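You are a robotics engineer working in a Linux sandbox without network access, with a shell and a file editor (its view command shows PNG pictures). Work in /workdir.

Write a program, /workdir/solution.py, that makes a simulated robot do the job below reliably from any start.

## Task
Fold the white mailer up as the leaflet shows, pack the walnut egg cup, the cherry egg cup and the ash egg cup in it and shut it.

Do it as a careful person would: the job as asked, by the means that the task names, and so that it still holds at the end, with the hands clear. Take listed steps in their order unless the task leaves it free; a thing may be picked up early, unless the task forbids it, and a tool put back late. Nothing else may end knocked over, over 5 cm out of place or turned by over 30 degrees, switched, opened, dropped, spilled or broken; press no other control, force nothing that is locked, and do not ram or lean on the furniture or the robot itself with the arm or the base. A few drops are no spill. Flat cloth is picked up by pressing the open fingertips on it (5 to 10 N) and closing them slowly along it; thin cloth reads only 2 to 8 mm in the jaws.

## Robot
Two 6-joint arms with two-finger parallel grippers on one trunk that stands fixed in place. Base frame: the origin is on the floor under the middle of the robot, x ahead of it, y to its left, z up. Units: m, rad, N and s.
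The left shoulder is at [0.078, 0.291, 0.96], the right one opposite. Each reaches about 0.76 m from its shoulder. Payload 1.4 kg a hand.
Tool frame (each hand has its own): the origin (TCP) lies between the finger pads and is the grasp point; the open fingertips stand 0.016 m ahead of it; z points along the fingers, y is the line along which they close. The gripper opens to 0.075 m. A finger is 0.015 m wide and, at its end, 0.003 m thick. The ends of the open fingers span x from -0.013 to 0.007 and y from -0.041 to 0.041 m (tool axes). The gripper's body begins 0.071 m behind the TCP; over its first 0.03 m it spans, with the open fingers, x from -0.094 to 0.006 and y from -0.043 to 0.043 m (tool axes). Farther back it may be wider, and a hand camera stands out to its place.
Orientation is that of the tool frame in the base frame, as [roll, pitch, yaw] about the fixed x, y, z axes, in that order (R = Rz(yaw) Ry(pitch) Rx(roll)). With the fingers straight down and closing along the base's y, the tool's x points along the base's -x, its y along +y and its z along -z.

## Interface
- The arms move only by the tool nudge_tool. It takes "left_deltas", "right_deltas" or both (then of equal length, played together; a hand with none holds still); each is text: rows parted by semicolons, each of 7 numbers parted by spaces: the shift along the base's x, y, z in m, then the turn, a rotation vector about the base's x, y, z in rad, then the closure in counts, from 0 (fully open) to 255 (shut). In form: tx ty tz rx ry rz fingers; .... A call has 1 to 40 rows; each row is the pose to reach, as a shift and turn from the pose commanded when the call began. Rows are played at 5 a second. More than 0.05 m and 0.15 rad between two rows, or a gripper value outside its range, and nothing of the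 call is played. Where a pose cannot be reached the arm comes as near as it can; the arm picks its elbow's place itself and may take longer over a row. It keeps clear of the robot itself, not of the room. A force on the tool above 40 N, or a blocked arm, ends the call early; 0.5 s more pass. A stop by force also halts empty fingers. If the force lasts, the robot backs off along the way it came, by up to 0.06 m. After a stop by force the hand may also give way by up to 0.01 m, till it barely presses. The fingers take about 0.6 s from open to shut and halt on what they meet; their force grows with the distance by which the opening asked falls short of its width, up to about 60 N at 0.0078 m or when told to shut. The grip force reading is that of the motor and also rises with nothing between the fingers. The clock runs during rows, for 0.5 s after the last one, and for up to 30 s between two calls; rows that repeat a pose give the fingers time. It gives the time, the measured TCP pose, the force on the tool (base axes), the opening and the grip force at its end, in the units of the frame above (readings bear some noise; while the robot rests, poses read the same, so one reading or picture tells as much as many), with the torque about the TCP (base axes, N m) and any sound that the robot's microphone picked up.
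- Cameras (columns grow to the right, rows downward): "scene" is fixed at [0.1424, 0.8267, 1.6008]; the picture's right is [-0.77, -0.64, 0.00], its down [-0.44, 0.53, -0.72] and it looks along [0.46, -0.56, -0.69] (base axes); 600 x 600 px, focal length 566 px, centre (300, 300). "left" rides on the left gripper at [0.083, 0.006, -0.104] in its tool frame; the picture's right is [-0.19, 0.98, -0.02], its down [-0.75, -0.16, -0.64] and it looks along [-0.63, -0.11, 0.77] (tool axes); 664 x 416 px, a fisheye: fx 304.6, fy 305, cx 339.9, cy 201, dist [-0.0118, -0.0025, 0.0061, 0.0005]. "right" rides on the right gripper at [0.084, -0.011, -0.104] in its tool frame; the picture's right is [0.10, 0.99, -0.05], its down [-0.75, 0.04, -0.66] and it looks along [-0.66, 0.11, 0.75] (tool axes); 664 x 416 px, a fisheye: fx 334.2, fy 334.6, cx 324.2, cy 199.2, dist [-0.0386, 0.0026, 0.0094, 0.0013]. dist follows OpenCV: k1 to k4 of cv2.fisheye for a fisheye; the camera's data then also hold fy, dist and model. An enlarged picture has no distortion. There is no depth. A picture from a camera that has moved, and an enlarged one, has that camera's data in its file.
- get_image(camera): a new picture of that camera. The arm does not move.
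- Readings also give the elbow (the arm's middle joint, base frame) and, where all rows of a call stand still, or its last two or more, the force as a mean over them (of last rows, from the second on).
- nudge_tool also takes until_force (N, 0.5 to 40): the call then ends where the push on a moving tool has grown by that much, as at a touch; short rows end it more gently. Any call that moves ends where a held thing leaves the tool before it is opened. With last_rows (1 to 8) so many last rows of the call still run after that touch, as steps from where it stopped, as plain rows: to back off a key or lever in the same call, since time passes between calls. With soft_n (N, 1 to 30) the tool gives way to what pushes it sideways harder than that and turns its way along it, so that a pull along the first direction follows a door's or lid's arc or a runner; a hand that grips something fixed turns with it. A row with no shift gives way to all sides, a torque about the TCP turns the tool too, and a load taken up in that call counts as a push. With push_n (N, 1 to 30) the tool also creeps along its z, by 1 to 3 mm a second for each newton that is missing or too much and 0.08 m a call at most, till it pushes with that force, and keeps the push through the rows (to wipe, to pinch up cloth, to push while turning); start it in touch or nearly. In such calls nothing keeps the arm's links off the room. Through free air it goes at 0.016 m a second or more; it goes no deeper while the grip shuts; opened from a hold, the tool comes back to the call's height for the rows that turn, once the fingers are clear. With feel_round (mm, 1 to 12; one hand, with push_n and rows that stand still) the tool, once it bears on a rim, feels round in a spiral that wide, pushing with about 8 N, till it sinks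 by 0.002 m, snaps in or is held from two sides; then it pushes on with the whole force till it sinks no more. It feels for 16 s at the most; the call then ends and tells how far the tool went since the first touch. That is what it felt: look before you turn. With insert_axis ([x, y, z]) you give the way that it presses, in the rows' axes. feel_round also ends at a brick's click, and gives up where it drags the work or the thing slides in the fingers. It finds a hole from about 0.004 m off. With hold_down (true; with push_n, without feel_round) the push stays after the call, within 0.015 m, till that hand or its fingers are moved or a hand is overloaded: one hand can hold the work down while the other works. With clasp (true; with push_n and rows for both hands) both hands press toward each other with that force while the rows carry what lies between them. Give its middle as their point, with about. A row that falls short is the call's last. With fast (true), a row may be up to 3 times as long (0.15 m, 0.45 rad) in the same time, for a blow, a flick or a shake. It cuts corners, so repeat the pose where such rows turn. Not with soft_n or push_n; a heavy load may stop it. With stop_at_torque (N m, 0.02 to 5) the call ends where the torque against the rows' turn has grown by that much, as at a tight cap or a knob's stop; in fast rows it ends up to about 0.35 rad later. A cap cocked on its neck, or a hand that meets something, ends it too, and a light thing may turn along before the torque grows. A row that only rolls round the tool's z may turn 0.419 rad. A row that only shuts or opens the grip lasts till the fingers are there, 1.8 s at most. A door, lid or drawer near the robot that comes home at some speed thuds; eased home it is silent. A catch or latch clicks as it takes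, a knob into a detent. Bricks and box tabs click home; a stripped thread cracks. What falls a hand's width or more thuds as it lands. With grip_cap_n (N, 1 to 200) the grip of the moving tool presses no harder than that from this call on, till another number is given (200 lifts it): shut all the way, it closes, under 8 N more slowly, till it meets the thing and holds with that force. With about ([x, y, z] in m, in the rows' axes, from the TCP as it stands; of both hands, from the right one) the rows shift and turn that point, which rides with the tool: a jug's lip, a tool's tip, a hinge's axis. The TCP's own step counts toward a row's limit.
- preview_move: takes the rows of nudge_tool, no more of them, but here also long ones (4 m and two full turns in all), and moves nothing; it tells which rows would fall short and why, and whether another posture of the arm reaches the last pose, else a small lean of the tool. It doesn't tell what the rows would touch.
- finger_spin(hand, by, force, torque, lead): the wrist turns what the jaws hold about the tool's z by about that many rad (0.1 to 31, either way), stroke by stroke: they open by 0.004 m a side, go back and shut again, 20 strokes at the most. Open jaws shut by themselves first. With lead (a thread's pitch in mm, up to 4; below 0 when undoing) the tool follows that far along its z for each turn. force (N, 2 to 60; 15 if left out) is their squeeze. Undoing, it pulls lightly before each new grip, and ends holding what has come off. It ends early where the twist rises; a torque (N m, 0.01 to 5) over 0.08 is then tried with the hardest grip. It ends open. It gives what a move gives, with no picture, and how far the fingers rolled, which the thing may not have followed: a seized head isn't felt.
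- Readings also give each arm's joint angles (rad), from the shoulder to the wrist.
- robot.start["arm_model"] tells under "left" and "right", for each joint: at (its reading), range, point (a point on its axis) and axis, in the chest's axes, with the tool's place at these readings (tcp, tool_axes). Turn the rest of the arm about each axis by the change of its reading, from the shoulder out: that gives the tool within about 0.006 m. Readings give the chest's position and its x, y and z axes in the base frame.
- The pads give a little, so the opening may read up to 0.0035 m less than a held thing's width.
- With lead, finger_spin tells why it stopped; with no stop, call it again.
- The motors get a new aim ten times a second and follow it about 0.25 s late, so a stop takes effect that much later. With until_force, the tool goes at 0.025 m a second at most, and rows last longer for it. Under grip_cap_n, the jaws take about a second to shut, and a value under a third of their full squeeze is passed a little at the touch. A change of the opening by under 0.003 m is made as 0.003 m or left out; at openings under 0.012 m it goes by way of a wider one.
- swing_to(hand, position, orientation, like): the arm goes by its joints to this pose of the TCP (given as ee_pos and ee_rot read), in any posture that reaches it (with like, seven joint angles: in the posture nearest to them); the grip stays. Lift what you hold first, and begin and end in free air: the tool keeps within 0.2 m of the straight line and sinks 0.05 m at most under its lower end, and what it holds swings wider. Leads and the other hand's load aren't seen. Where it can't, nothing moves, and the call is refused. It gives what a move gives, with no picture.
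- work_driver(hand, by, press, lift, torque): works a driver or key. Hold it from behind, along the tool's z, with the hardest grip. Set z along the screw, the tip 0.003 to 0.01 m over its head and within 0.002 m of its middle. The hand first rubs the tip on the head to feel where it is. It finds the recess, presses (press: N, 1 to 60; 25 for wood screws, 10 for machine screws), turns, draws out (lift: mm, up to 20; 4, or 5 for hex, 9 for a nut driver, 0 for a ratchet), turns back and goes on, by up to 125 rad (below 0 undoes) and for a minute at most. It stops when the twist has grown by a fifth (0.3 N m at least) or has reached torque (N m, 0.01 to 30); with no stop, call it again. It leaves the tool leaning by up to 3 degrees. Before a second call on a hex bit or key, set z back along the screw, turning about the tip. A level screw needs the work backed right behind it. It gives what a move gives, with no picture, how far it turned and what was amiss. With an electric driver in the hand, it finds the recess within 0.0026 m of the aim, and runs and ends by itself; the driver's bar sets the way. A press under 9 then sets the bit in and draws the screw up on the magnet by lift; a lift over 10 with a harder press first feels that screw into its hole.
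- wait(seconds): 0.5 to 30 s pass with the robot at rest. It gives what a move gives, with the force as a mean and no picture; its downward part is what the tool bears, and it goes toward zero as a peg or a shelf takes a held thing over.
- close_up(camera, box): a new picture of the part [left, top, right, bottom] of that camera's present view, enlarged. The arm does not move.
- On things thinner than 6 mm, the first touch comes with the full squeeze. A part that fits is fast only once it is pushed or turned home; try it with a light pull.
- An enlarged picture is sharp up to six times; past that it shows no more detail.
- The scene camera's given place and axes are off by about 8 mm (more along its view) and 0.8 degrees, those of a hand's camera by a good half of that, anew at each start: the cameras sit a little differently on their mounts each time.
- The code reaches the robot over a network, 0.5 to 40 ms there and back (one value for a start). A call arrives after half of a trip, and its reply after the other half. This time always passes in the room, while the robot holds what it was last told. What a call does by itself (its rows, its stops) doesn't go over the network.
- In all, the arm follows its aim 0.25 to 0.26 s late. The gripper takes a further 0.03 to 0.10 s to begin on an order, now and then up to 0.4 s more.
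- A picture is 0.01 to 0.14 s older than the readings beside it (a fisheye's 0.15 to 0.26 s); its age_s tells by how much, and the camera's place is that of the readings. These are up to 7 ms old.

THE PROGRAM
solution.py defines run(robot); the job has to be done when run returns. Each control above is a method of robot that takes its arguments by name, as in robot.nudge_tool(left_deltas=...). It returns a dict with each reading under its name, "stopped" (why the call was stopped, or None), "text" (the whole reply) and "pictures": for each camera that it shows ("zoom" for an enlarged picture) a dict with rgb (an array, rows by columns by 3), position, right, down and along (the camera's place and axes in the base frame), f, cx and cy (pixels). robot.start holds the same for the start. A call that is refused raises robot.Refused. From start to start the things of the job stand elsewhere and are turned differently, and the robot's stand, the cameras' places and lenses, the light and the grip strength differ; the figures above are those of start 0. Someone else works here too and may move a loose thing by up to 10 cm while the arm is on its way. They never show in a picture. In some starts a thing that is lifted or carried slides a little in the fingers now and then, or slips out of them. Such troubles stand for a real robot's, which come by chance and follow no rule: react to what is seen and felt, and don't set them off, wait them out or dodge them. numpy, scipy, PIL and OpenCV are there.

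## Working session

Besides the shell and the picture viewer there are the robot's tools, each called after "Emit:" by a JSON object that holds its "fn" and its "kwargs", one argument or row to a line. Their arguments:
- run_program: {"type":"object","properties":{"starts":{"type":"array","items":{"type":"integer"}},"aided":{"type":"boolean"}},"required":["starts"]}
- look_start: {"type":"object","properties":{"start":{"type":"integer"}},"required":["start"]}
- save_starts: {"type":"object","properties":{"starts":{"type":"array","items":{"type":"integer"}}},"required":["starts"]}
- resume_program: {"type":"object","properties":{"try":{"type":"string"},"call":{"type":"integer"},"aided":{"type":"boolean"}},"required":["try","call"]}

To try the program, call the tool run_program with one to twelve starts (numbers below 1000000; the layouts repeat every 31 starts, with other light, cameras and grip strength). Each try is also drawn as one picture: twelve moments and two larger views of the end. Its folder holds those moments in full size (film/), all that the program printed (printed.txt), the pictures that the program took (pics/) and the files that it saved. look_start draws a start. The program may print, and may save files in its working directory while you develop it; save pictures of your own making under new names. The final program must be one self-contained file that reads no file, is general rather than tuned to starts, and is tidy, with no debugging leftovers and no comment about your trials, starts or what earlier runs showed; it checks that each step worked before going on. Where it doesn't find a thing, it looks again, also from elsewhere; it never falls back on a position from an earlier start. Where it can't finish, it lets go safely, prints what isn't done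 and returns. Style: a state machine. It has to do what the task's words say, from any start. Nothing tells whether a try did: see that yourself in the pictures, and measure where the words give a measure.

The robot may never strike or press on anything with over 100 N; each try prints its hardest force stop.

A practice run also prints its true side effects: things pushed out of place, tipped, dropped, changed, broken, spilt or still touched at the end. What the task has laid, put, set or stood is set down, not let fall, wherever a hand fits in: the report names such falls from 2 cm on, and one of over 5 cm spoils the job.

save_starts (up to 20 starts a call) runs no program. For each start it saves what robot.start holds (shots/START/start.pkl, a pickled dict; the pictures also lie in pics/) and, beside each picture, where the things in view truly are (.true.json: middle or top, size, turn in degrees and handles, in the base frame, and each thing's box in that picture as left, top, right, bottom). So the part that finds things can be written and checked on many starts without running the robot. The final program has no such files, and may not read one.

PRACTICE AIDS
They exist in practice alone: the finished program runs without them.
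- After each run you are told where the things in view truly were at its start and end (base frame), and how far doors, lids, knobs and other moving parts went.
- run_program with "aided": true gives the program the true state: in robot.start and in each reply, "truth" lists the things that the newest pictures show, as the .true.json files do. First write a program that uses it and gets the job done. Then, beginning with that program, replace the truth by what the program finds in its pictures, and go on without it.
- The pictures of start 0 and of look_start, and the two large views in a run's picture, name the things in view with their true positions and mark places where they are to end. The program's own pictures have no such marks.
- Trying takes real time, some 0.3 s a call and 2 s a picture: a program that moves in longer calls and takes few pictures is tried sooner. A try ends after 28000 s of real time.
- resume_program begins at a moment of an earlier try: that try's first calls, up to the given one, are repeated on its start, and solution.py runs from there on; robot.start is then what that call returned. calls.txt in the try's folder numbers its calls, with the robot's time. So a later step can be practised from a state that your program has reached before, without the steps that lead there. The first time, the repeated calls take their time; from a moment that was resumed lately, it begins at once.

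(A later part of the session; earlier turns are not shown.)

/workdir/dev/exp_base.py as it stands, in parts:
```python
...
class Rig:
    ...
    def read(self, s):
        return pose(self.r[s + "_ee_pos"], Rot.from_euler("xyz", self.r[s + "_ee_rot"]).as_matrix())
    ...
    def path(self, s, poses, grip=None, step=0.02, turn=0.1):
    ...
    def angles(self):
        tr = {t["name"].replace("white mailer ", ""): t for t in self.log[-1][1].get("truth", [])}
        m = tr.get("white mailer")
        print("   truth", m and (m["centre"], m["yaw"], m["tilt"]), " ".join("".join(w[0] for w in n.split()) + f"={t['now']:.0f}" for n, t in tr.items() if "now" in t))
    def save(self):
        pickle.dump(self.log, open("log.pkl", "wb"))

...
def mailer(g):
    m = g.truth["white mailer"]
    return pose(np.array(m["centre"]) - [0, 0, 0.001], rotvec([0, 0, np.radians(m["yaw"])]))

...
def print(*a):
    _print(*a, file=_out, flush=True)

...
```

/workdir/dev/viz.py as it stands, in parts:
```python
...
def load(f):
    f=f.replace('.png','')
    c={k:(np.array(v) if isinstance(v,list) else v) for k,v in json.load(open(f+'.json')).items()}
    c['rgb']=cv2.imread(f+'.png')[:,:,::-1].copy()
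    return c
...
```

View /workdir/tmp/m.png

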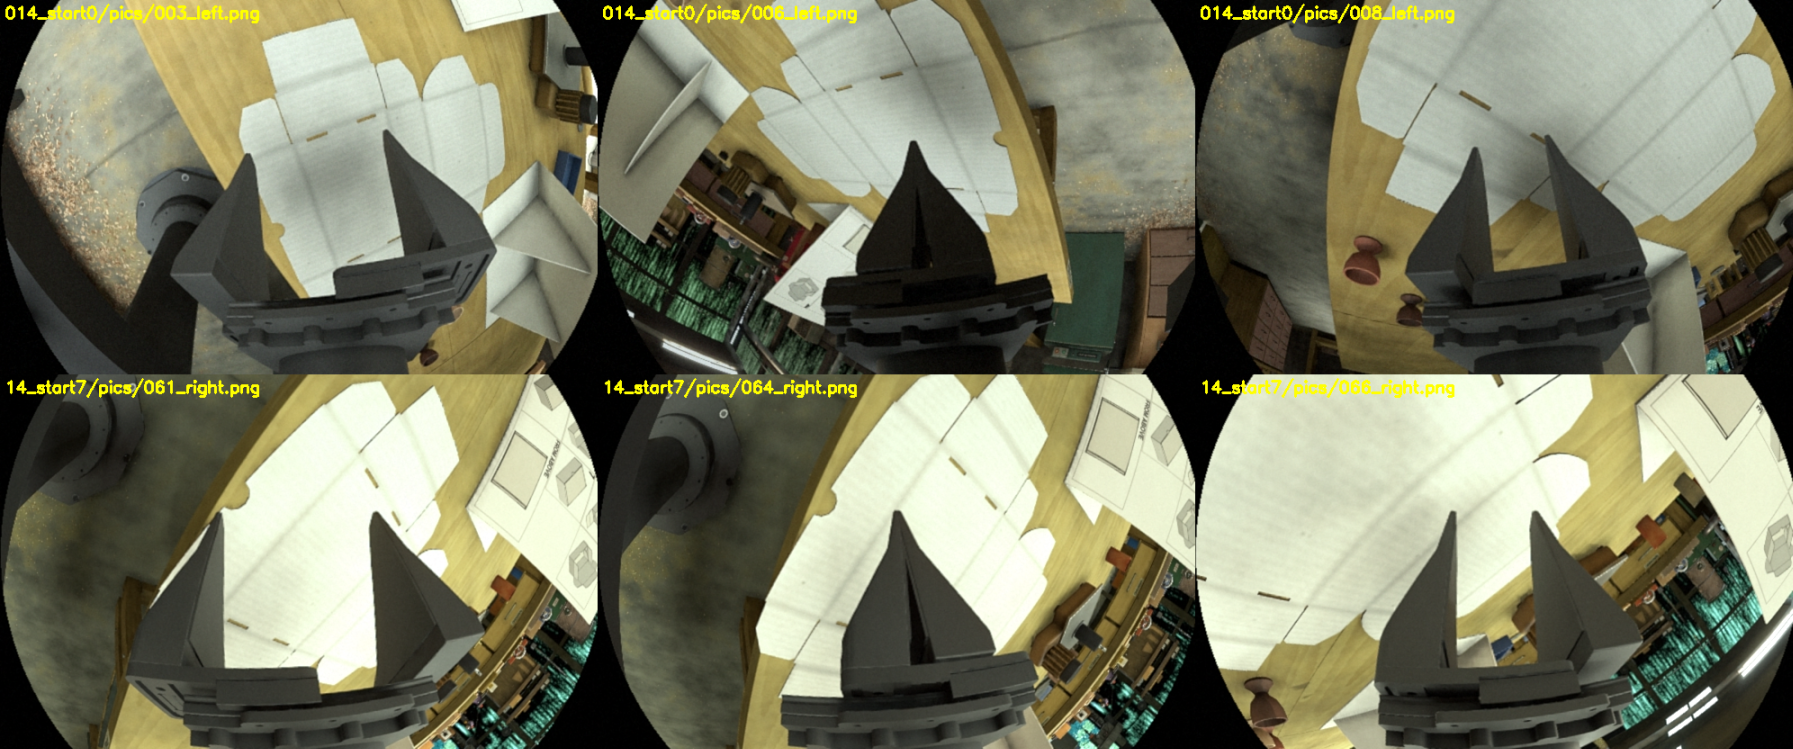

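```bash
mkdir -p /workdir/src && cd /workdir && cat > src/10_geom.py <<'E'
import cv2
import numpy as np
from scipy import ndimage
from scipy.optimize import least_squares
from scipy.spatial.transform import Rotation

# ---------------------------------------------------------------- geometry

X, Y, Z = np.eye(3)
SIDES = ("left", "right")
OTHER = {"left": "right", "right": "left"}
SIGN = {"left": -1, "right": 1}


def unit(v):
    v = np.asarray(v, float)
    return v / np.maximum(np.linalg.norm(v, axis=-1, keepdims=True), 1e-12)


def rotvec(v):
    angle = np.sqrt(v[0] ** 2 + v[1] ** 2 + v[2] ** 2)
    if angle < 1e-12:
        return np.eye(3)
    x, y, z = np.asarray(v) / angle
    k = np.array([[0, -z, y], [z, 0, -x], [-y, x, 0]])
    return np.eye(3) + np.sin(angle) * k + (1 - np.cos(angle)) * k @ k


def turn(axis, degrees):
    return rotvec(np.asarray(axis, float) * np.radians(degrees))


def logrot(r):
    v = np.array([r[2, 1] - r[1, 2], r[0, 2] - r[2, 0], r[1, 0] - r[0, 1]]) / 2
    sine, cosine = np.sqrt(v @ v), (r[0, 0] + r[1, 1] + r[2, 2] - 1) / 2
    if cosine < -0.95:
        return Rotation.from_matrix(r).as_rotvec()
    return v * np.arctan2(sine, cosine) / sine if sine > 1e-12 else v


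def pose(p=(0, 0, 0), r=np.eye(3)):
    t = np.eye(4)
    t[:3, :3], t[:3, 3] = r, p
    return t


def invert(t):
    return pose(-t[:3, 3] @ t[:3, :3], t[:3, :3].T)


def apply(t, points):
    return np.asarray(points, float) @ t[:3, :3].T + t[:3, 3]


def about(point, r):
    return pose(point - r @ point, r)


def twist(v):
    return pose(v[:3], rotvec(v[3:]))


def difference(a, b):
    """Shift and rotation vector that lead from pose b to pose a."""
    return np.r_[a[:3, 3] - b[:3, 3], logrot(a[:3, :3] @ b[:3, :3].T)]


def moved(t, step):
    return pose(t[:3, 3] + step[:3], rotvec(step[3:]) @ t[:3, :3])


def shifted(t, shift):
    return pose(t[:3, 3] + shift, t[:3, :3])


def axes(z, x):
    """Tool axes with the fingers along z and the camera on the side of x."""
    z = unit(z)
    y = unit(np.cross(z, x))
    return np.column_stack([np.cross(y, z), y, z])


E
cat > src/20_chain.py <<'E'
# ---------------------------------------------------------------- the arms' build

def hand_balls(gap):
    """Balls (x, y, z, radius; tool frame) that cover a hand whose jaws stand gap apart."""
    balls = [(-44.5, 0, z, 32) for z in (-110, -135, -160, -185)]
    balls += [(x, y, -83, 14) for x in (-84, -57, -30, -4) for y in (-32, 0, 32)]
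    balls += [(-84, 0, -102, 16), (85, 0, -120, 20)] + [(x, 0, -122, 11) for x in (0, 20, 40, 60)]
    for x, z, r in ((3, 13, 2), (-3, 13, 2), (3, 3, 2.5), (-12, 3, 2.5), (2, -10, 4), (-10, -10, 4), (-22, -10, 4),
                    (0, -24, 6.5), (-16, -24, 6.5), (-31, -24, 6.5), (-3, -40, 10), (-22, -40, 10), (-42, -40, 10),
                    (-6, -60, 13), (-32, -60, 13), (-58, -58, 13), (-82, -63, 13)):
        balls += [(x, s * (gap / 2 + r - 0.5), z, r) for s in (-1, 1)]
    return np.array(balls, float)


def ball_gap(a, b):
    square = (a[:, :3] ** 2).sum(1)[:, None] + (b[:, :3] ** 2).sum(1) - 2 * a[:, :3] @ b[:, :3].T
    return float((np.sqrt(np.maximum(square, 0)) - a[:, None, 3] - b[:, 3]).min())


class Chain:
    """One arm's kinematics in the base frame."""
    JOINTS = [0, 1, 3, 4, 5, 6]
    STIFFNESS = np.array([80, 80, 80, 10, 10, 10]) * 1000.0

    def __init__(self, start, side):
        model = start["arm_model"][side]
        chest = pose(np.array(start["chest position"]) * 1000, np.array(start["chest axes"]).T)
        self.at = np.array(model["at"])[self.JOINTS]
        self.limits = np.array(model["range"])[self.JOINTS]
        self.points = apply(chest, np.array(model["point"])[self.JOINTS] * 1000)
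        self.axes = unit(np.array(model["axis"])[self.JOINTS] @ chest[:3, :3].T)
        tool = Rotation.from_matrix(chest[:3, :3] @ np.array(model["tool_axes"]).T).as_matrix()
        self.tool = pose(apply(chest, np.array(model["tcp"]) * 1000), tool)

    def forward(self, q):
        """The tool's pose, the Jacobian and a point on each joint's axis."""
        r, p = np.eye(3), np.zeros(3)
        points, lines = np.empty((6, 3)), np.empty((6, 3))
        for i in range(6):
            points[i], lines[i] = r @ self.points[i] + p, r @ self.axes[i]
            r = r @ rotvec(self.axes[i] * (q[i] - self.at[i]))
            p = points[i] - r @ self.points[i]
        tool = pose(p, r) @ self.tool
        arm = tool[:3, 3] - points
        swing = lines[:, [1, 2, 0]] * arm[:, [2, 0, 1]] - lines[:, [2, 0, 1]] * arm[:, [1, 2, 0]]
        return tool, np.vstack([swing.T, lines.T]), points

    def inverse(self, goal, q, margin=0.0):
        """Joint angles near q for a tool pose, and by how much they miss it."""
        weight = np.array([1, 1, 1, 200, 200, 200])
        for _ in range(30):
            tool, jacobian, _ = self.forward(q)
            error = difference(goal, tool) * weight
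            if error @ error < 0.003:
                break
            jacobian = jacobian * weight[:, None]
            step = np.linalg.solve(jacobian.T @ jacobian + 50 * np.eye(6), jacobian.T @ error)
            step *= min(1, 0.4 / np.abs(step).max())
            before, q = q, np.clip(q + step, self.limits[:, 0] + margin, self.limits[:, 1] - margin)
            if np.abs(q - before).max() < 1e-5:
                break
        return q, float(np.sqrt(error @ error))

    def balls(self, q, gap):
        """Balls that cover the hand and the arm."""
        tool, jacobian, p = self.forward(q)
        hand = hand_balls(gap)
        hand[:, :3] = apply(tool, hand[:, :3])
        wrist = apply(tool, [-44.5, 0, -166])
        out = unit(p[4] - wrist)
        bend = p[2] + 60 * rotvec(-1.33 * jacobian[3:, 2]) @ unit(p[3] - p[2])
        rest = [[*(p[1] + s * (p[2] - p[1])), 42] for s in np.linspace(0.2, 1, 6)]
        rest += [[*(bend + s * (p[3] - bend)), 37] for s in np.linspace(0, 0.86, 7)]
        rest += [[*p[3], 43], [*(wrist + 66 * out), 41], [*((wrist + p[3]) / 2 + 45 * out), 36]]
        return np.vstack([hand, rest])


E
cat > src/30_mailer.py <<'E'
# ---------------------------------------------------------------- the mailer's cut
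# Mailer frame: origin on the table under the floor's middle, x to the right, y toward the lid, z up.

CARD = 1.5
HALF_WIDTH, HALF_DEPTH, WALL = 90.7, 58.6, 54.0


def arc(centre, radius, start, end):
    return [(centre[0] + radius * np.cos(a), centre[1] + radius * np.sin(a))
            for a in np.radians(np.linspace(start, end, 5))]


def mirrored(half):
    return half + [(-x, y) for x, y in half[::-1]]


class Panel:
    """A stiff piece of the blank, hinged on its parent at a crease through `at`; `out` points away from it."""

    def __init__(self, parent, at, out, outline):
        self.parent = parent
        self.at, self.out = np.array([*at, CARD / 2]), np.array([*out, 0.0])
        self.axis = np.cross(self.out, Z)
        self.outline = np.array(outline, float)


def cut_panels():
    w, d, top = HALF_WIDTH, HALF_DEPTH, HALF_DEPTH + WALL
    panels = {
        "floor": Panel(None, (0, 0), (1, 0), mirrored([(w, -d), (w, d)])),
        "front": Panel("floor", (0, -d), (0, -1), mirrored([(88.4, -d), (88.4, -top)] + arc((0, -top), 10, 0, 80))),
        "back": Panel("floor", (0, d), (0, 1), mirrored([(88.4, d), (88.4, top)])),
        "lid": Panel("back", (0, top), (0, 1), mirrored([(82.4, top), (82.4, 227)])),
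        "tuck": Panel("lid", (0, 227), (0, 1), mirrored([(79.3, 227)] + arc((56.3, 252), 23, 0, 90))),
    }
    ear = np.array([(88.4, 60), (139, 60), (143, 64), (143, 92), (118, 108), (88.4, 110.5)])
    inner = [(149.5, 53.5), (202.5, 53.5), (202.5, 40), (204.5, 40), (204.5, 19), (202.5, 19)]
    wing = [(82.4, 113.5), (98, 123), (112, 137), (129.5, 163), (129.5, 206), (82.4, 222)]
    for side, s in SIGN.items():
        for name, parent, at, outline in (
                ("front ear", "front", (88.4, -85), ear * (1, -1)),
                ("back ear", "back", (88.4, 85), ear),
                ("outer", "floor", (w, 0), [(w, -d), (144.9, -d), (144.9, d), (w, d)]),
                ("top", side + " outer", (144.9, 0), [(144.9, -56), (149.5, -56), (149.5, 56), (144.9, 56)]),
                ("inner", side + " top", (149.5, 0), inner + [(x, -y) for x, y in inner[::-1]]),
                ("wing", "lid", (82.4, 170), wing)):
            panels[f"{side} {name}"] = Panel(parent, (s * at[0], at[1]), (s, 0), np.array(outline) * (s, 1))
    return panels


PANELS = cut_panels()
NAMES = list(PANELS)
SLOTS = [np.array([(84.5, 18), (88, 18), (88, 41), (84.5, 41)]) * (a, b) for a in (-1, 1) for b in (-1, 1)]
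MAP_SCALE, MAP_ORIGIN, MAP_SIZE = 4, np.array([220, 130]), 1760


def panel_map():
    """The flat blank as a picture of panel numbers (-1: no card)."""
    picture = np.full((MAP_SIZE, MAP_SIZE), -1, np.int16)
    for number, outline in [*enumerate(p.outline for p in PANELS.values()), *((-1, slot) for slot in SLOTS)]:
        cv2.fillPoly(picture, [np.round((outline + MAP_ORIGIN) * MAP_SCALE).astype(np.int32)], number)
    return picture


PANEL_MAP = panel_map()


def panel_at(points):
    cell = np.clip((points[..., :2] + MAP_ORIGIN) * MAP_SCALE + 0.5, 0, MAP_SIZE - 1).astype(int)
    return PANEL_MAP[cell[..., 1], cell[..., 0]]


def edge_samples():
    """Points along all outlines: panel number, place, outward normal, and whether the card is cut there."""
    rows = []
    for number, outline in [*enumerate(p.outline for p in PANELS.values()), *((0, slot) for slot in SLOTS)]:
        for a, b in zip(outline, np.roll(outline, -1, 0)):
            count = int(np.linalg.norm(b - a) / 3.4)
            out = unit([b[1] - a[1], a[0] - b[0]])
            out *= -1 if panel_at((a + b) / 2 + 0.7 * out) == number else 1
            rows += [(number, *(a + (b - a) * (k + 0.5) / count), CARD / 2, *out, 0) for k in range(count)]
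    rows = np.array(rows)
    return rows[:, 0].astype(int), rows[:, 1:4], rows[:, 4:], panel_at(rows[:, 1:4] + 0.7 * rows[:, 4:]) < 0


EDGE_PANEL, EDGE_POINT, EDGE_OUT, EDGE_CUT = edge_samples()


def carried_by(hinge):
    """Which panels move with a crease."""
    def hangs(name):
        return name is not None and (name == hinge or hangs(PANELS[name].parent))
    return np.array([hangs(name) for name in NAMES])


CARRIED = {name: carried_by(name) for name in NAMES}


class Mailer:
    """Where the mailer lies and how far each crease is folded (degrees)."""

    def __init__(self, frame, angles=None):
        self.frame = frame
        self.angles = dict.fromkeys(NAMES[1:], 0.0) | (angles or {})

    def folded(self, angles):
        return Mailer(self.frame, self.angles | angles)

    def yaw(self):
        return np.degrees(np.arctan2(self.frame[1, 0], self.frame[0, 0]))

    def placements(self):
        """For each panel, the transform from the flat blank into the base frame."""
        placed = {"floor": self.frame}
        for name in NAMES[1:]:
            panel = PANELS[name]
            placed[name] = placed[panel.parent] @ about(panel.at, turn(panel.axis, self.angles[name]))
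        return np.array(list(placed.values()))

    def placement(self, name):
        return self.placements()[NAMES.index(name)]


def cast(placed, eye, rays):
    """Distance along each ray to each panel (inf where it misses)."""
    turns, origins = placed[:, :3, :3], placed[:, :3, 3]
    start = np.einsum("pij,pi->pj", turns, eye - origins)[:, None]
    way = rays @ turns
    reach = (CARD / 2 - start[..., 2]) / np.where(np.abs(way[..., 2]) < 1e-6, 1e-6, way[..., 2])
    hit = panel_at(start + reach[..., None] * way) == np.arange(len(placed))[:, None]
    return np.where(hit & (reach > 0), reach, np.inf)


E
cat > src/40_view.py <<'E'
# ---------------------------------------------------------------- pictures

class View:
    """A picture with its camera (axes: right, down, along) and the balls that may hide things from it."""

    def __init__(self, picture):
        self.rgb = np.asarray(picture["rgb"], np.float32)
        self.pale = cv2.GaussianBlur(np.log(self.rgb[..., 2] + 25), (0, 0), 0.7)
        turned = Rotation.from_matrix(np.column_stack([picture[k] for k in ("right", "down", "along")])).as_matrix()
        self.given = pose(np.array(picture["position"]) * 1000, turned)
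        self.camera = self.given
        self.focal = np.array([picture["f"], picture.get("fy") or picture["f"]])
        self.centre = np.array([picture["cx"], picture["cy"]]) - 0.5
        self.lens = picture["dist"] if picture.get("model") == "fisheye" else None
        self.balls = np.zeros((0, 4))

    def bend(self, angle):
        return angle * (1 + sum(k * angle ** (2 * i + 2) for i, k in enumerate(self.lens)))

    def project(self, points):
        d = apply(invert(self.camera), points)
        if self.lens is None:
            return self.centre + self.focal * d[..., :2] / np.maximum(d[..., 2:], 1)
        off = np.maximum(np.linalg.norm(d[..., :2], axis=-1, keepdims=True), 1e-9)
        return self.centre + self.focal * d[..., :2] / off * self.bend(np.minimum(np.arctan2(off, d[..., 2:]), 1.4))

    def rays(self, pixels):
        d = (np.asarray(pixels, float) - self.centre) / self.focal
        off = np.maximum(np.linalg.norm(d, axis=-1, keepdims=True), 1e-9)
        angle = np.arctan(off)
        if self.lens is not None:
            angle = off
            for _ in range(6):
                angle = angle + 0.8 * (off - self.bend(np.minimum(angle, 1.4)))
        return np.concatenate([d / off * np.sin(angle), np.cos(angle)], -1) @ self.camera[:3, :3].T

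    def sample(self, picture, pixels):
        flat = pixels.reshape(-1, pixels.shape[-2], 2).astype(np.float32)
        values = cv2.remap(picture, flat[..., 0], flat[..., 1], cv2.INTER_LINEAR, borderMode=cv2.BORDER_REPLICATE)
        return values.reshape(pixels.shape[:-1] + picture.shape[2:])

    def shows(self, points):
        """Which points lie in the picture and not behind an arm."""
        pixels = self.project(points)
        inside = ((pixels > 3) & (pixels < np.array(self.rgb.shape[1::-1]) - 4)).all(-1)
        if self.lens is not None:
            inside &= np.linalg.norm(pixels - self.centre, axis=-1) < 0.47 * self.rgb.shape[1]
        sight, balls = points - self.camera[:3, 3], self.balls[:, :3] - self.camera[:3, 3]
        along = unit(sight) @ balls.T
        hidden = ((balls ** 2).sum(1) - along ** 2 < self.balls[:, 3] ** 2) & (along > 0)
        return inside & ~(hidden & (along < np.linalg.norm(sight, axis=-1)[..., None] + 5)).any(-1)


class Outline:
    """The mailer's edges that a view should show as a step from white card to something darker."""

    def __init__(self, view, mailer, chosen=None):
        placed, eye = mailer.placements(), view.camera[:3, 3]
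        index = np.flatnonzero(np.ones(len(EDGE_PANEL)) if chosen is None else chosen[EDGE_PANEL])
        panel = EDGE_PANEL[index]
        turns = placed[panel, :3, :3]
        point = np.einsum("nij,nj->ni", turns, EDGE_POINT[index]) + placed[panel, :3, 3]
        out, normal = np.einsum("nij,nj->ni", turns, EDGE_OUT[index]), turns[:, :, 2]
        along = np.cross(normal, out)
        sight, far = unit(point - eye), np.linalg.norm(point - eye, axis=1)
        facing = -(sight * normal).sum(1)
        aside = unit(np.cross(sight, along))
        aside *= np.sign((aside * out).sum(1))[:, None]
        within = cast(placed, eye, unit(point - 1.2 * aside - eye)).min(0)
        beyond = cast(placed, eye, unit(point + 2 * aside - eye)).min(0)
        free = np.isinf(beyond)
        cut_face = EDGE_CUT[index] & ((sight * out).sum(1) < -0.25) & (beyond > far - 3)
        keep = (np.abs(facing) > 0.12) & (np.abs(within - far) < 2 + 1.3 / np.maximum(np.abs(facing), 0.12))
        keep &= (free | cut_face) & view.shows(point)
        self.index, self.panel, self.free = index[keep], panel[keep], free[keep]
        rim = np.where(EDGE_CUT[index, None], normal * np.sign(facing)[:, None], aside)
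        self.point = (point + rim * CARD / 2)[keep]
        self.pixel = view.project(self.point)
        self.slope = np.stack([view.project(self.point + 0.1 * a) - self.pixel for a in np.eye(3)], -1) * 10
        run = unit(np.einsum("nij,nj->ni", self.slope, along[keep]))
        across = run[:, ::-1] * (1, -1)
        self.across = across * np.sign((across * np.einsum("nij,nj->ni", self.slope, aside[keep])).sum(1))[:, None]
        self.view = view

    def drops(self, reach):
        """How steeply the picture darkens across each edge, from -reach to reach pixels off it."""
        offsets = np.arange(-reach - 1, reach + 2)
        line = self.view.sample(self.view.pale, self.pixel[:, None] + offsets[:, None] * self.across[:, None])
        return line[:, :-2] - line[:, 2:]

    def measure(self, reach):
        """For each edge, the distance to the likeliest step in the picture, and that step's clearness (0 to 1)."""
        drop = self.drops(reach + 1)
        offsets = np.arange(-reach, reach + 1)
        peak = (drop[:, 1:-1] >= drop[:, :-2]) & (drop[:, 1:-1] >= drop[:, 2:])
        best = np.argmax(np.minimum(drop[:, 1:-1], 0.4) * peak * np.exp(-(offsets / reach) ** 2), 1)
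        a, b, c = (drop[np.arange(len(best)), best + k] for k in range(3))
        fine = np.clip((a - c) / np.minimum(2 * (a - 2 * b + c), -1e-6), -0.5, 0.5)
        return offsets[best] + fine, np.clip((b - 0.04) / 0.1, 0, 1) * peak[np.arange(len(best)), best]


E
cat > dev/lib.py <<'E'
"""offline access to the modules in src/"""
import sys, json, pickle, glob, os, re
for _f in sorted(glob.glob('/workdir/src/*.py')):
    exec(compile(open(_f).read(), _f, 'exec'))
np.set_printoptions(precision=2, suppress=True, linewidth=200)
def picture(f):
    f = f.replace('.png', '')
    c = json.load(open(f + '.json'))
    c['rgb'] = cv2.imread(f + '.png')[:, :, ::-1].copy()
    return c
def reading(r, s): return pose(np.array(r[s + '_ee_pos']) * 1000, Rotation.from_euler('xyz', r[s + '_ee_rot']).as_matrix())
def draw(view, mailer, scale=1, reach=3):
    im = cv2.resize(view.rgb[:, :, ::-1].astype(np.uint8), None, fx=scale, fy=scale, interpolation=cv2.INTER_CUBIC)
    o = Outline(view, mailer)
    if len(o.index):
        d, w = o.measure(reach)
        for p, dd, ww in zip(o.pixel, d, w):
            cv2.circle(im, tuple(np.round(((p + .5) * scale - .5) * 8).astype(int)), 8, (0, 200, 0) if ww > .5 and abs(dd) < 1.5 else (0, 0, 255), -1, cv2.LINE_AA, 3)
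    return im
def grid(ims, cols, out='/workdir/tmp/m.png'):
    h = max(i.shape[0] for i in ims); w = max(i.shape[1] for i in ims)
    rows = -(-len(ims) // cols)
    m = np.zeros((rows * h, cols * w, 3), np.uint8)
    for k, i in enumerate(ims):
        m[k // cols * h:k // cols * h + i.shape[0], k % cols * w:k % cols * w + i.shape[1]] = i
    cv2.imwrite(out, m)
E
cat > tmp/cal1.py <<'E'
import sys; sys.path.insert(0,'dev')
from lib import *
def fitcam(v, m, tool, reaches=(40,30,20,12,8,5,3,3,3)):
    c0=v.camera.copy(); x=np.zeros(6); P=tool[:3,3]
    prior=1/np.array([8,8,8,.08,.08,.08])**2
    for reach in reaches:
        o=Outline(v,m); d,w=o.measure(reach)
        g=np.einsum('ni,nij->nj',o.across,o.slope)
        J=-np.hstack([g,np.cross(o.point-P,g)])
        dx=np.zeros(6)
        for it in range(6):
            r=d-J@dx; s=max(0.7,reach/(2+it))
            ww=w/(1+(r/s)**2)**2/s**2
            H=J.T@(J*ww[:,None])+np.diag(prior)
            dx=np.linalg.solve(H,J.T@(ww*d)-prior*x)
        x+=dx
        v.camera=shifted(about(P,rotvec(x[3:])),x[:3])@c0
    inl=(w>.5)&(abs(r)<1.5)
    return x,inl.mean(),len(d),np.sqrt(np.mean(r[inl]**2)),np.linalg.inv(H),(o,r,inl,g)
if __name__=='__main__':
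  out={}
  for run in ('014_start0','014_start7'):
    log=pickle.load(open(f'runs/{run}/log.pkl','rb'))
    t=[x for x in log[0][1]['truth'] if x['name']=='white mailer'][0]
    m=Mailer(pose(np.array(t['centre'])*1000-[0,0,.75],turn(Z,t['yaw'])))
    files=sorted(f for f in glob.glob(f'runs/{run}/pics/*.png') if '000_' not in f and 'zoom' not in f)
    idx=[i for i,l in enumerate(log) if l[0]=='image']
    ims=[]
    for f,i in zip(files,idx):
        s='left' if 'left' in f else 'right'
        r=log[i-1][1]; v=View(picture(f)); ch=Chain(log[0][1],s); q=np.array(r[s+'_joint angles'])[ch.JOINTS]
        s0=log[0][1]; mount=invert(reading(s0,s))@View(picture(f'runs/{run}/pics/000_{s}')).given
        T=v.given@invert(mount)
        b=ch.balls(q,r[s+'_opening']*1000); b=b[np.linalg.norm(b[:,:3]-v.camera[:3,3],axis=1)>60]; b[:,3]+=6; v.balls=b
        x,fr,n,rms,C,ex=fitcam(v,m,T)
        R=T[:3,:3]
        print(run[-1],s[0],f[-13:-4],'dp',x[:3].round(1),'dr',np.degrees(x[3:]).round(1),'| tool',(R.T@x[:3]).round(1),np.degrees(R.T@x[3:]).round(1),f'{fr:.2f} {n} {rms:.2f}', np.linalg.norm(difference(T,reading(r,s))[:3]).round(1))
        out.setdefault((run,s),[]).append(dict(f=f,q=q,T=T,x=x,fr=fr,C=C,cam=v.camera,mount=mount,frame=m.frame,gap=r[s+'_opening']*1000))
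        ims.append(draw(v,m))
  pickle.dump(out,open('tmp/cal.pkl','wb'))
  grid([ims[k] for k in (0,5,22,27)],2)
E
python3 tmp/cal1.py | awk 'NR<=34 || NR%4==0'
```

```text
0 l /003_left dp [-3.1 -6.6 14.9] dr [-0.2 -3.  -0.9] | tool [ -1.6   1.6 -16.4] [-3.1  0.1 -0.1] 0.86 297 0.54 0.7
0 l /006_left dp [ 0.3 11.2 15.7] dr [-6.7  0.3 -2.2] | tool [-13.9  -2.6 -13.1] [ 1.9  6.8 -0.8] 0.41 294 0.56 0.3
0 l /008_left dp [-1.8 -3.7  6.8] dr [-1.1 -3.9 -1. ] | tool [-1.4 -3.7 -6.9] [-2.1 -3.5  0.9] 0.88 214 0.59 0.4
0 l /011_left dp [-1.3 -7.7 12. ] dr [-1.1 -2.5 -1.1] | tool [ -3.2   2.8 -13.6] [-3.  -0.1  0.1] 0.87 264 0.52 0.4
0 l /013_left dp [6.8 3.4 2.6] dr [-0.6 -2.9 -0.1] | tool [ 4.4  6.6 -1.5] [-2.9 -0.5 -0.6] 0.82 253 0.47 0.5
0 l /015_left dp [-2.5  5.4  6.1] dr [ 1.  -3.9 -0.9] | tool [ 3.7  0.7 -7.7] [-3.  -1.8  2.2] 0.81 376 0.53 0.5
0 l /018_left dp [-7.4 -0.3 17.4] dr [-0.1 -3.6 -0.1] | tool [ -6.3   5.6 -17. ] [-2.9  1.5  1.6] 0.82 191 0.53 0.6
0 l /020_left dp [ -1.5 -11.7   1.7] dr [-1.1 -3.8 -1.5] | tool [-6.5 -5.8 -8. ] [-3.  -2.8 -0.9] 0.90 314 0.54 0.3
0 l /023_left dp [-2.7  1.3 12.6] dr [ 0.8 -3.6 -1. ] | tool [ -1.4   0.5 -12.9] [-3.3 -0.   1.9] 0.86 361 0.51 0.4
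0 l /025_left dp [ 1.8 -2.7  8.8] dr [-0.2 -3.4 -1. ] | tool [-1.3  1.5 -9.2] [-3.4  0.8  0.6] 0.86 332 0.55 0.5
0 l /028_left dp [-1.7  1.2  8. ] dr [ 0.5 -3.6 -1.1] | tool [ 0.5 -1.4 -8.1] [-3.1 -1.4  1.8] 0.83 390 0.50 0.4
0 l /030_left dp [-8.6  2.7  3.1] dr [ 1.3 -4.6 -0.6] | tool [ 7.9  1.8 -5.1] [-0.2 -3.3  3.5] 0.89 283 0.48 0.3
0 l /033_left dp [-6.9 -7.  10.6] dr [-1.1 -3.3 -1. ] | tool [ -0.9  -2.4 -14.3] [-2.9 -2.  -1. ] 0.89 354 0.57 0.2
0 l /036_left dp [-6.2 -2.7  9.3] dr [ 1.4 -4.7 -0.7] | tool [ 5.5  5.4 -8.5] [ 4.2 -1.2  2.2] 0.88 344 0.51 0.6
0 l /038_left dp [-4.   2.2 13.2] dr [ 1.  -3.6 -0.9] | tool [  0.    1.  -13.9] [-2.9 -1.9  1.6] 0.84 332 0.58 0.2
0 l /041_left dp [-4.7 -1.3 10.7] dr [-0.3 -4.3 -0.9] | tool [  0.8  -2.8 -11.5] [-0.9 -4.2  1.2] 0.94 447 0.57 0.3
0 l /043_left dp [-6.4 -1.6 17.8] dr [ 0.3 -3.3 -0.7] | tool [ -2.4   3.6 -18.5] [-3.3  0.1  1. ] 0.83 300 0.51 0.3
0 l /046_left dp [-9.7 -4.4 17.3] dr [ 0.2 -3.  -0.3] | tool [  2.7   1.9 -20. ] [-2.9  0.6 -0.6] 0.87 232 0.55 0.7
0 l /049_left dp [-9.8 -4.8 13.6] dr [ 0.1 -4.4  0. ] | tool [  7.9  -3.3 -15.2] [ 3.5 -2.5  1. ] 0.91 420 0.56 0.5
0 l /051_left dp [-10.4   1.8   7. ] dr [ 2.6 -3.9 -0.3] | tool [  6.1   4.2 -10.4] [ 1.8 -2.7  3.4] 0.89 297 0.57 0.4
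0 l /054_left dp [-4.  -6.6 12.2] dr [ 0.1 -3.2 -0.8] | tool [ -0.6  -1.7 -14.3] [-3.2 -0.2 -0.6] 0.80 310 0.44 0.4
0 l /056_left dp [-3.1 -8.   8.9] dr [-1.  -3.5 -1.1] | tool [ -1.7  -3.7 -11.7] [-1.9 -3.3 -0.5] 0.92 263 0.62 0.4
0 r 061_right dp [-8.5  4.9  6. ] dr [ 2.4  0.5 -5.2] | tool [-7.3 -0.6 -8.8] [-0.2  0.5  5.8] 0.04 286 0.69 0.5
0 r 064_right dp [  3.1 -14.6 -19.8] dr [-5.   3.6  1.2] | tool [17.2 11.1 13.9] [-5.4  2.5 -2. ] 0.78 444 0.58 0.3
0 r 066_right dp [  4.  -11.5 -10. ] dr [-4.1  3.5  1.5] | tool [12.3 -7.7  6. ] [-2.5  5.  -0.4] 0.72 408 0.58 0.5
0 r 069_right dp [ 13.5 -10.2 -17.5] dr [-2.8  3.7  1.4] | tool [-22.6  -5.5   7.1] [4.5 1.2 1.3] 0.78 276 0.50 0.3
0 r 071_right dp [ 18.8 -23.9 -23.5] dr [-5.6  2.7  1.5] | tool [-32.3  -8.5  19. ] [ 5.7 -2.1 -2.2] 0.88 286 0.53 0.1
0 r 074_right dp [-14.9  -3.7  -6.8] dr [-2.7  4.7  1.7] | tool [11.9  9.1  7.5] [-3.   4.8  0.4] 0.70 382 0.62 0.3
0 r 076_right dp [ 8.9 -7.7 -8.6] dr [-3.5  3.8  1.3] | tool [ -4.5 -13.8   1.9] [1.9 4.7 1.4] 0.77 341 0.54 0.5
0 r 079_right dp [ 19.3 -18.6 -21.9] dr [-5.2  3.   1.1] | tool [-24.9 -20.6  12.3] [ 5.9  1.3 -0.5] 0.86 298 0.56 0.3
0 r 081_right dp [ 18.8 -23.6 -27.1] dr [-5.3  3.6  1.5] | tool [-32.1 -16.6  18.3] [ 6.3 -0.7 -1.8] 0.73 187 0.59 0.3
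0 r 083_right dp [ -4.3 -15.5 -23.1] dr [-4.9  3.2  1.9] | tool [  2.6 -26.   10.5] [ 5.2  2.5 -2.2] 0.76 354 0.55 0.5
0 r 085_right dp [ -3.1 -19.1 -24.1] dr [-5.4  3.3  1.7] | tool [  0.6 -29.   10.7] [ 5.7  2.3 -2.2] 0.76 358 0.55 0.3
0 r 088_right dp [-2.9 -9.   8.3] dr [-0.8  9.2 -1.1] | tool [ -2.6  -4.  -11.6] [4.2 7.1 4.4] 0.28 307 0.62 0.3
0 r 093_right dp [ 18.2 -19.1 -28.1] dr [-5.3  3.   1.3] | tool [-32.  -11.4  18.1] [ 5.7 -1.8 -1.4] 0.86 303 0.55 0.4
0 r 102_right dp [ 6.6 -1.8 -0.9] dr [0.7 2.1 0.6] | tool [ 1.5 -4.7  4.8] [-2.1 -0.8 -0.1] 0.08 343 0.43 0.3
0 r 112_right dp [ -0.6  -6.9 -26.7] dr [-3.9  4.1  1.3] | tool [ 7.1 20.9 16.5] [-5.7 -0.3 -0.9] 0.70 429 0.55 0.3
7 l /011_left dp [-1.4 -1.6 -9.1] dr [ 2.5 -0.4 -1.7] | tool [-1.2  3.3  8.7] [-2.9 -0.   1. ] 0.83 282 0.56 0.2
7 l /021_left dp [ 2.1  1.8 -7.3] dr [ 3.4 -0.6  0.2] | tool [ 3.3 -3.9  5.9] [1.7 2.6 1.6] 0.83 174 0.56 0.4
7 l /031_left dp [-2.5 -1.  -3.9] dr [ 2.8  1.3 -1.7] | tool [ 1.1 -2.4  4. ] [-0.   3.1  1.5] 0.84 357 0.50 0.4
7 l /041_left dp [ 0.  -0.8 -4.6] dr [ 2.3  1.5 -1. ] | tool [ 0.8 -1.4  4.4] [0.  2.5 1.5] 0.88 332 0.62 0.5
7 l /051_left dp [ 2.6  1.9 -1.3] dr [ 2.9  1.  -0.3] | tool [1.3 0.9 3.1] [0.9 1.9 2.2] 0.84 294 0.49 0.2
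7 r 064_right dp [  1.8  -7.1 -14.4] dr [-2.1 -0.6  1.3] | tool [-10.3  -7.2  10.1] [ 1.  -1.5 -1.8] 0.87 356 0.52 0.3
7 r 074_right dp [  4.9  -3.4 -12. ] dr [-1.6 -0.6  0.5] | tool [-1.2 -9.9  8.9] [ 1.5  0.2 -0.9] 0.84 299 0.50 0.1
7 r 084_right dp [ 5.5 -1.7 -8.8] dr [-1.1 -0.3  0.9] | tool [ 0.2 -8.   6.8] [ 0.6  1.  -0.8] 0.84 386 0.61 0.2
7 r 093_right dp [  5.8  -4.2 -10.1] dr [-1.5 -0.4  0.4] | tool [ -2.7 -10.8   5.4] [ 1.4  0.4 -0.6] 0.85 427 0.61 0.3
7 r 102_right dp [  5.5  -7.4 -15. ] dr [-2.3 -0.5  0.5] | tool [-10.3  -9.2  11. ] [ 1.1 -1.3 -1.6] 0.84 292 0.60 0.2
7 r 111_right dp [  4.6  -6.  -12. ] dr [-1.6 -0.4  0.4] | tool [ -0.1 -10.2   9.9] [ 1.6  0.4 -0.6] 0.79 382 0.47 0.2
```

```bash
cd /workdir && cat > tmp/cal2.py <<'E'
import sys; sys.path.insert(0,'dev')
from lib import *
data=pickle.load(open('tmp/cal.pkl','rb'))
def grav(ch,q):
    T,J,p=ch.forward(q)
    pts=[((p[1]+p[2])/2,1.5,2),((p[2]+p[3])/2,1.0,3),((p[3]+p[4])/2,0.45,4),(apply(T,[-44,0,-130]),0.9,6)]
    tau=np.zeros(6)
    for c,m,n in pts:
        for j in range(n): tau[j]+=J[3:,j]@np.cross(c-p[j],[0,0,-9.81*m])/1000
    return tau
for (run,s),rows in data.items():
    log=pickle.load(open(f'runs/{run}/log.pkl','rb')); ch=Chain(log[0][1],s)
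    rows=[r for r in rows if r['fr']>0.65]
    for r in rows: r['g']=grav(ch,r['q'])
    qm=np.mean([r['q'] for r in rows],0)
    print(run,s,len(rows))
    for name,use in (('off',[0]),('off+grav',[0,1]),('off+scale',[0,2]),('off+base',[0,3]),('all',[0,1,2,3])):
        def res(p,pr=True):
            P=np.zeros((4,6)); P[use]=p[6:].reshape(-1,6)
            out=[]
            for r in rows:
                q=r['q']+np.radians(P[0]+P[1]*r['g']+P[2]*(r['q']-qm))
                B=shifted(about(ch.points[0],rotvec(np.radians(P[3,3:]))),P[3,:3])
                T=B@ch.forward(q)[0]
                Tm=r['cam']@invert(r['mount']@twist(np.r_[p[:3],np.radians(p[3:6])]))
                e=difference(Tm,T); out.append(np.r_[e[:3],np.degrees(e[3:])*3])
            out=np.array(out)
            return np.r_[out.ravel(),p[:3]/8,p[3:6]/1,p[6:]/10] if pr else out
        p=least_squares(res,np.zeros(6+6*len(use))).x
        e=res(p,False)
        print('  ',name,'rms',np.sqrt((e**2).mean(0))/[1,1,1,3,3,3],'cam',p[:6].round(1),*p[6:].reshape(-1,6).round(1))
E
python3 tmp/cal2.py
```

```text
014_start0 left 21
   off rms [2.59 3.46 2.77 0.21 0.41 0.3 ] cam [ -0.7   3.8 -12.1  -0.8  -0.2   0. ] [ 1.  -1.6  3.6 -5.2  1.3 -0. ]
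   off+grav rms [1.72 3.28 1.75 0.28 0.5  0.31] cam [ -0.5   3.3 -10.6  -0.9  -0.1  -0. ] [ 1.  -3.8  3.2 -4.9  1.4 -0.1] [-0.   0.2  0.2 -0.2  0.9 -0.4]
   off+scale rms [1.3  3.06 1.52 0.26 0.43 0.3 ] cam [  0.1   3.8 -10.9  -0.8  -0.2  -0.1] [ 1.  -2.2  4.4 -5.4  1.4 -0.1] [ 0.1 -0.3 -1.8 -1.  -0.1 -0.2]
   off+base rms [1.55 2.64 1.38 0.27 0.25 0.28] cam [ 1.1  1.5 -7.  -0.8 -0.1 -0. ] [-0.   1.1  0.9 -4.3  1.  -1. ] [-13.5  -4.8   4.5  -0.1  -1.1   0. ]
   all rms [1.39 2.28 0.88 0.21 0.22 0.24] cam [ 1.   3.  -9.2 -0.8 -0.1 -0. ] [-0.   3.9  0.1 -4.4  1.2 -1.1] [ 0.  -0.5  0.3  0.1  0.2  0. ] [-0.7  2.4 -1.1 -0.8  0.1 -0.1] [-12.1  -5.4   1.5  -0.1  -0.2   0. ]
014_start0 right 16
   off rms [5.59 4.88 1.65 0.46 0.37 0.25] cam [ 6.3  3.3  5.9  0.1  0.  -0.3] [-1.7  4.5 -6.1  7.7 -0.5 -3. ]
   off+grav rms [5.51 4.83 1.15 0.53 0.39 0.26] cam [ 5.9  2.2  6.8  0.2  0.1 -0.2] [-1.7  5.4 -7.3  7.3 -0.5 -3. ] [ 0.  -0.1  0.3  1.1  1.1  0.2]
   off+scale rms [5.28 4.94 1.38 0.34 0.41 0.26] cam [ 7.2  6.4  0.4  0.1 -0.  -0.3] [-1.7  5.7 -7.1  7.5 -0.5 -3. ] [-1.8 -0.7 -0.  -0.  -0.7 -0.1]
   off+base rms [5.6  3.44 1.51 0.31 0.44 0.23] cam [ 6.3  2.6  7.6 -0.1  0.2 -0.2] [ 0.4  3.5 -4.9  8.5 -0.4 -0.5] [ 18.9 -13.4 -11.2   0.2  -1.4   0.4]
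   all rms [5.12 3.56 1.49 0.32 0.3  0.25] cam [ 6.7  3.6  4.9 -0.1  0.3 -0. ] [ 0.4 -1.3 -0.2  5.8  0.3 -0.3] [ -0.    0.4  -1.    3.7 -23.1   0.2] [-1.6 -1.6  0.2  1.7 -6.9 -0. ] [ 19.7 -14.6  -8.8  -0.8  -0.6   0.4]
014_start7 left 22
   off rms [1.64 1.98 0.98 0.33 0.25 0.17] cam [-0.8 -3.5  5.9  0.1 -0.3 -0.2] [ 0.8  0.4 -0.8  1.4  2.7 -0.7]
   off+grav rms [1.22 1.88 0.83 0.32 0.26 0.19] cam [-0.8 -3.5  5.9  0.1 -0.3 -0.2] [ 0.8  0.5 -1.1  1.3  2.7 -0.7] [-0.  -0.   0.   0.7 -1.7 -0. ]
   off+scale rms [0.97 0.84 0.69 0.29 0.28 0.33] cam [-1.  -2.   3.3  0.  -0.2 -0.1] [ 0.8  1.  -1.   1.   2.7 -0.7] [-1.1 -0.8 -0.3 -0.3  0.4 -0. ]
   off+base rms [0.84 0.93 0.72 0.17 0.24 0.15] cam [-0.9 -2.3  3.2  0.  -0.3 -0.2] [ 0.4  0.8  0.5  0.7  2.5 -0.7] [ 6.2 -2.2 -0.8 -0.1 -1.  -0.4]
   all rms [0.77 0.73 0.47 0.18 0.16 0.14] cam [-1.  -2.3  3.3  0.1 -0.3 -0.2] [ 0.4  1.1  1.1  0.2  2.5 -0.8] [ 0.  -0.  -0.2  2.   2.9 -0. ] [-0.3  0.2 -0.4  0.9  0.6  0. ] [ 6.1 -2.5 -1.  -0.2 -1.1 -0.4]
014_start7 right 22
   off rms [1.32 1.84 2.46 0.4  0.36 0.27] cam [-2.8 -1.6  4.6 -0.1 -0.3 -0.1] [-0.2  1.  -0.6  0.9  0.7 -1.5]
   off+grav rms [1.26 1.63 2.19 0.38 0.3  0.28] cam [-3.5 -3.1  6.9  0.  -0.2 -0. ] [-0.2 -1.3  2.8  0.7  0.8 -1.5] [ 0.   0.2 -0.7  1.3  0.7 -0. ]
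   off+scale rms [1.12 1.61 2.24 0.38 0.32 0.28] cam [-2.8 -0.9  3.6 -0.1 -0.3 -0.1] [-0.2  1.  -0.5  0.6  0.8 -1.5] [-0.8  0.3 -0.2 -0.1 -0.2 -0.2]
   off+base rms [1.23 1.57 2.29 0.36 0.43 0.24] cam [-2.8 -3.   6.3 -0.1 -0.4 -0.2] [ 0.1  2.7 -0.9  0.5  0.6 -0.9] [ 2.4 -4.5  3.9  0.7 -1.1  0.1]
   all rms [0.9  1.21 1.86 0.26 0.27 0.23] cam [-3.2 -2.1  4.8 -0.1 -0.3 -0.1] [ 0.2  4.1  4.  -0.8  0.2 -0.8] [ 0.  -0.2 -0.8  2.   4.7  0. ] [-0.7  1.1 -0.7  0.6  0.4 -0.1] [ 4.8 -2.2  2.   0.7 -1.3  0.1]
```

```bash
cd /workdir && cat > tmp/cal3.py <<'E'
import sys; sys.path.insert(0,'dev')
from lib import *
data=pickle.load(open('tmp/cal.pkl','rb'))
# average rectified picture of the blank from all good hand views
res=0.25
U,V=np.meshgrid(np.arange(-215,215.01,res),np.arange(-125,285,res))
acc=np.zeros(U.shape,np.float32); wt=acc.copy()+1e-6
for (run,s),rows in data.items():
    if run!='014_start0': continue
    log=pickle.load(open(f'runs/{run}/log.pkl','rb')); ch=Chain(log[0][1],s)
    for r in rows:
        if r['fr']<0.8: continue
        v=View(picture(r['f'])); b=ch.balls(r['q'],r['gap']); b=b[np.linalg.norm(b[:,:3]-v.camera[:3,3],axis=1)>60]; b[:,3]+=9
        b[:,:3]=apply(r['cam']@invert(v.given),b[:,:3]); v.balls=b; v.camera=r['cam']
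        P=apply(r['frame'],np.stack([U,V,U*0+1.5],-1))
        vis=cv2.resize(v.shows(P[::16,::16]).astype(np.float32),U.shape[::-1])>.99
        im=v.sample(v.rgb[...,2].copy(),v.project(P)); im/=np.percentile(im[vis],80)
        d=P-v.camera[:3,3]; n=np.linalg.norm(d,axis=-1)
        w=vis*(abs(d[...,2])/n)**4/(n/200)**4
        acc+=im*w; wt+=w
im=acc/wt; np.save('tmp/avg.npy',im)
sym=(acc+acc[:,::-1])/(wt+wt[:,::-1])
o=cv2.cvtColor(np.clip(sym*230,0,255).astype(np.uint8),cv2.COLOR_GRAY2BGR)
for p in EDGE_POINT[EDGE_CUT]:
    cv2.circle(o,(int(round((p[0]+215)/res)),int(round((p[1]+125)/res))),1,(0,0,255),-1)
cv2.imwrite('tmp/m.png',np.ascontiguousarray(o[:,840:].transpose(1,0,2)))
E
python3 tmp/cal3.py
```

```text
(no output)
```

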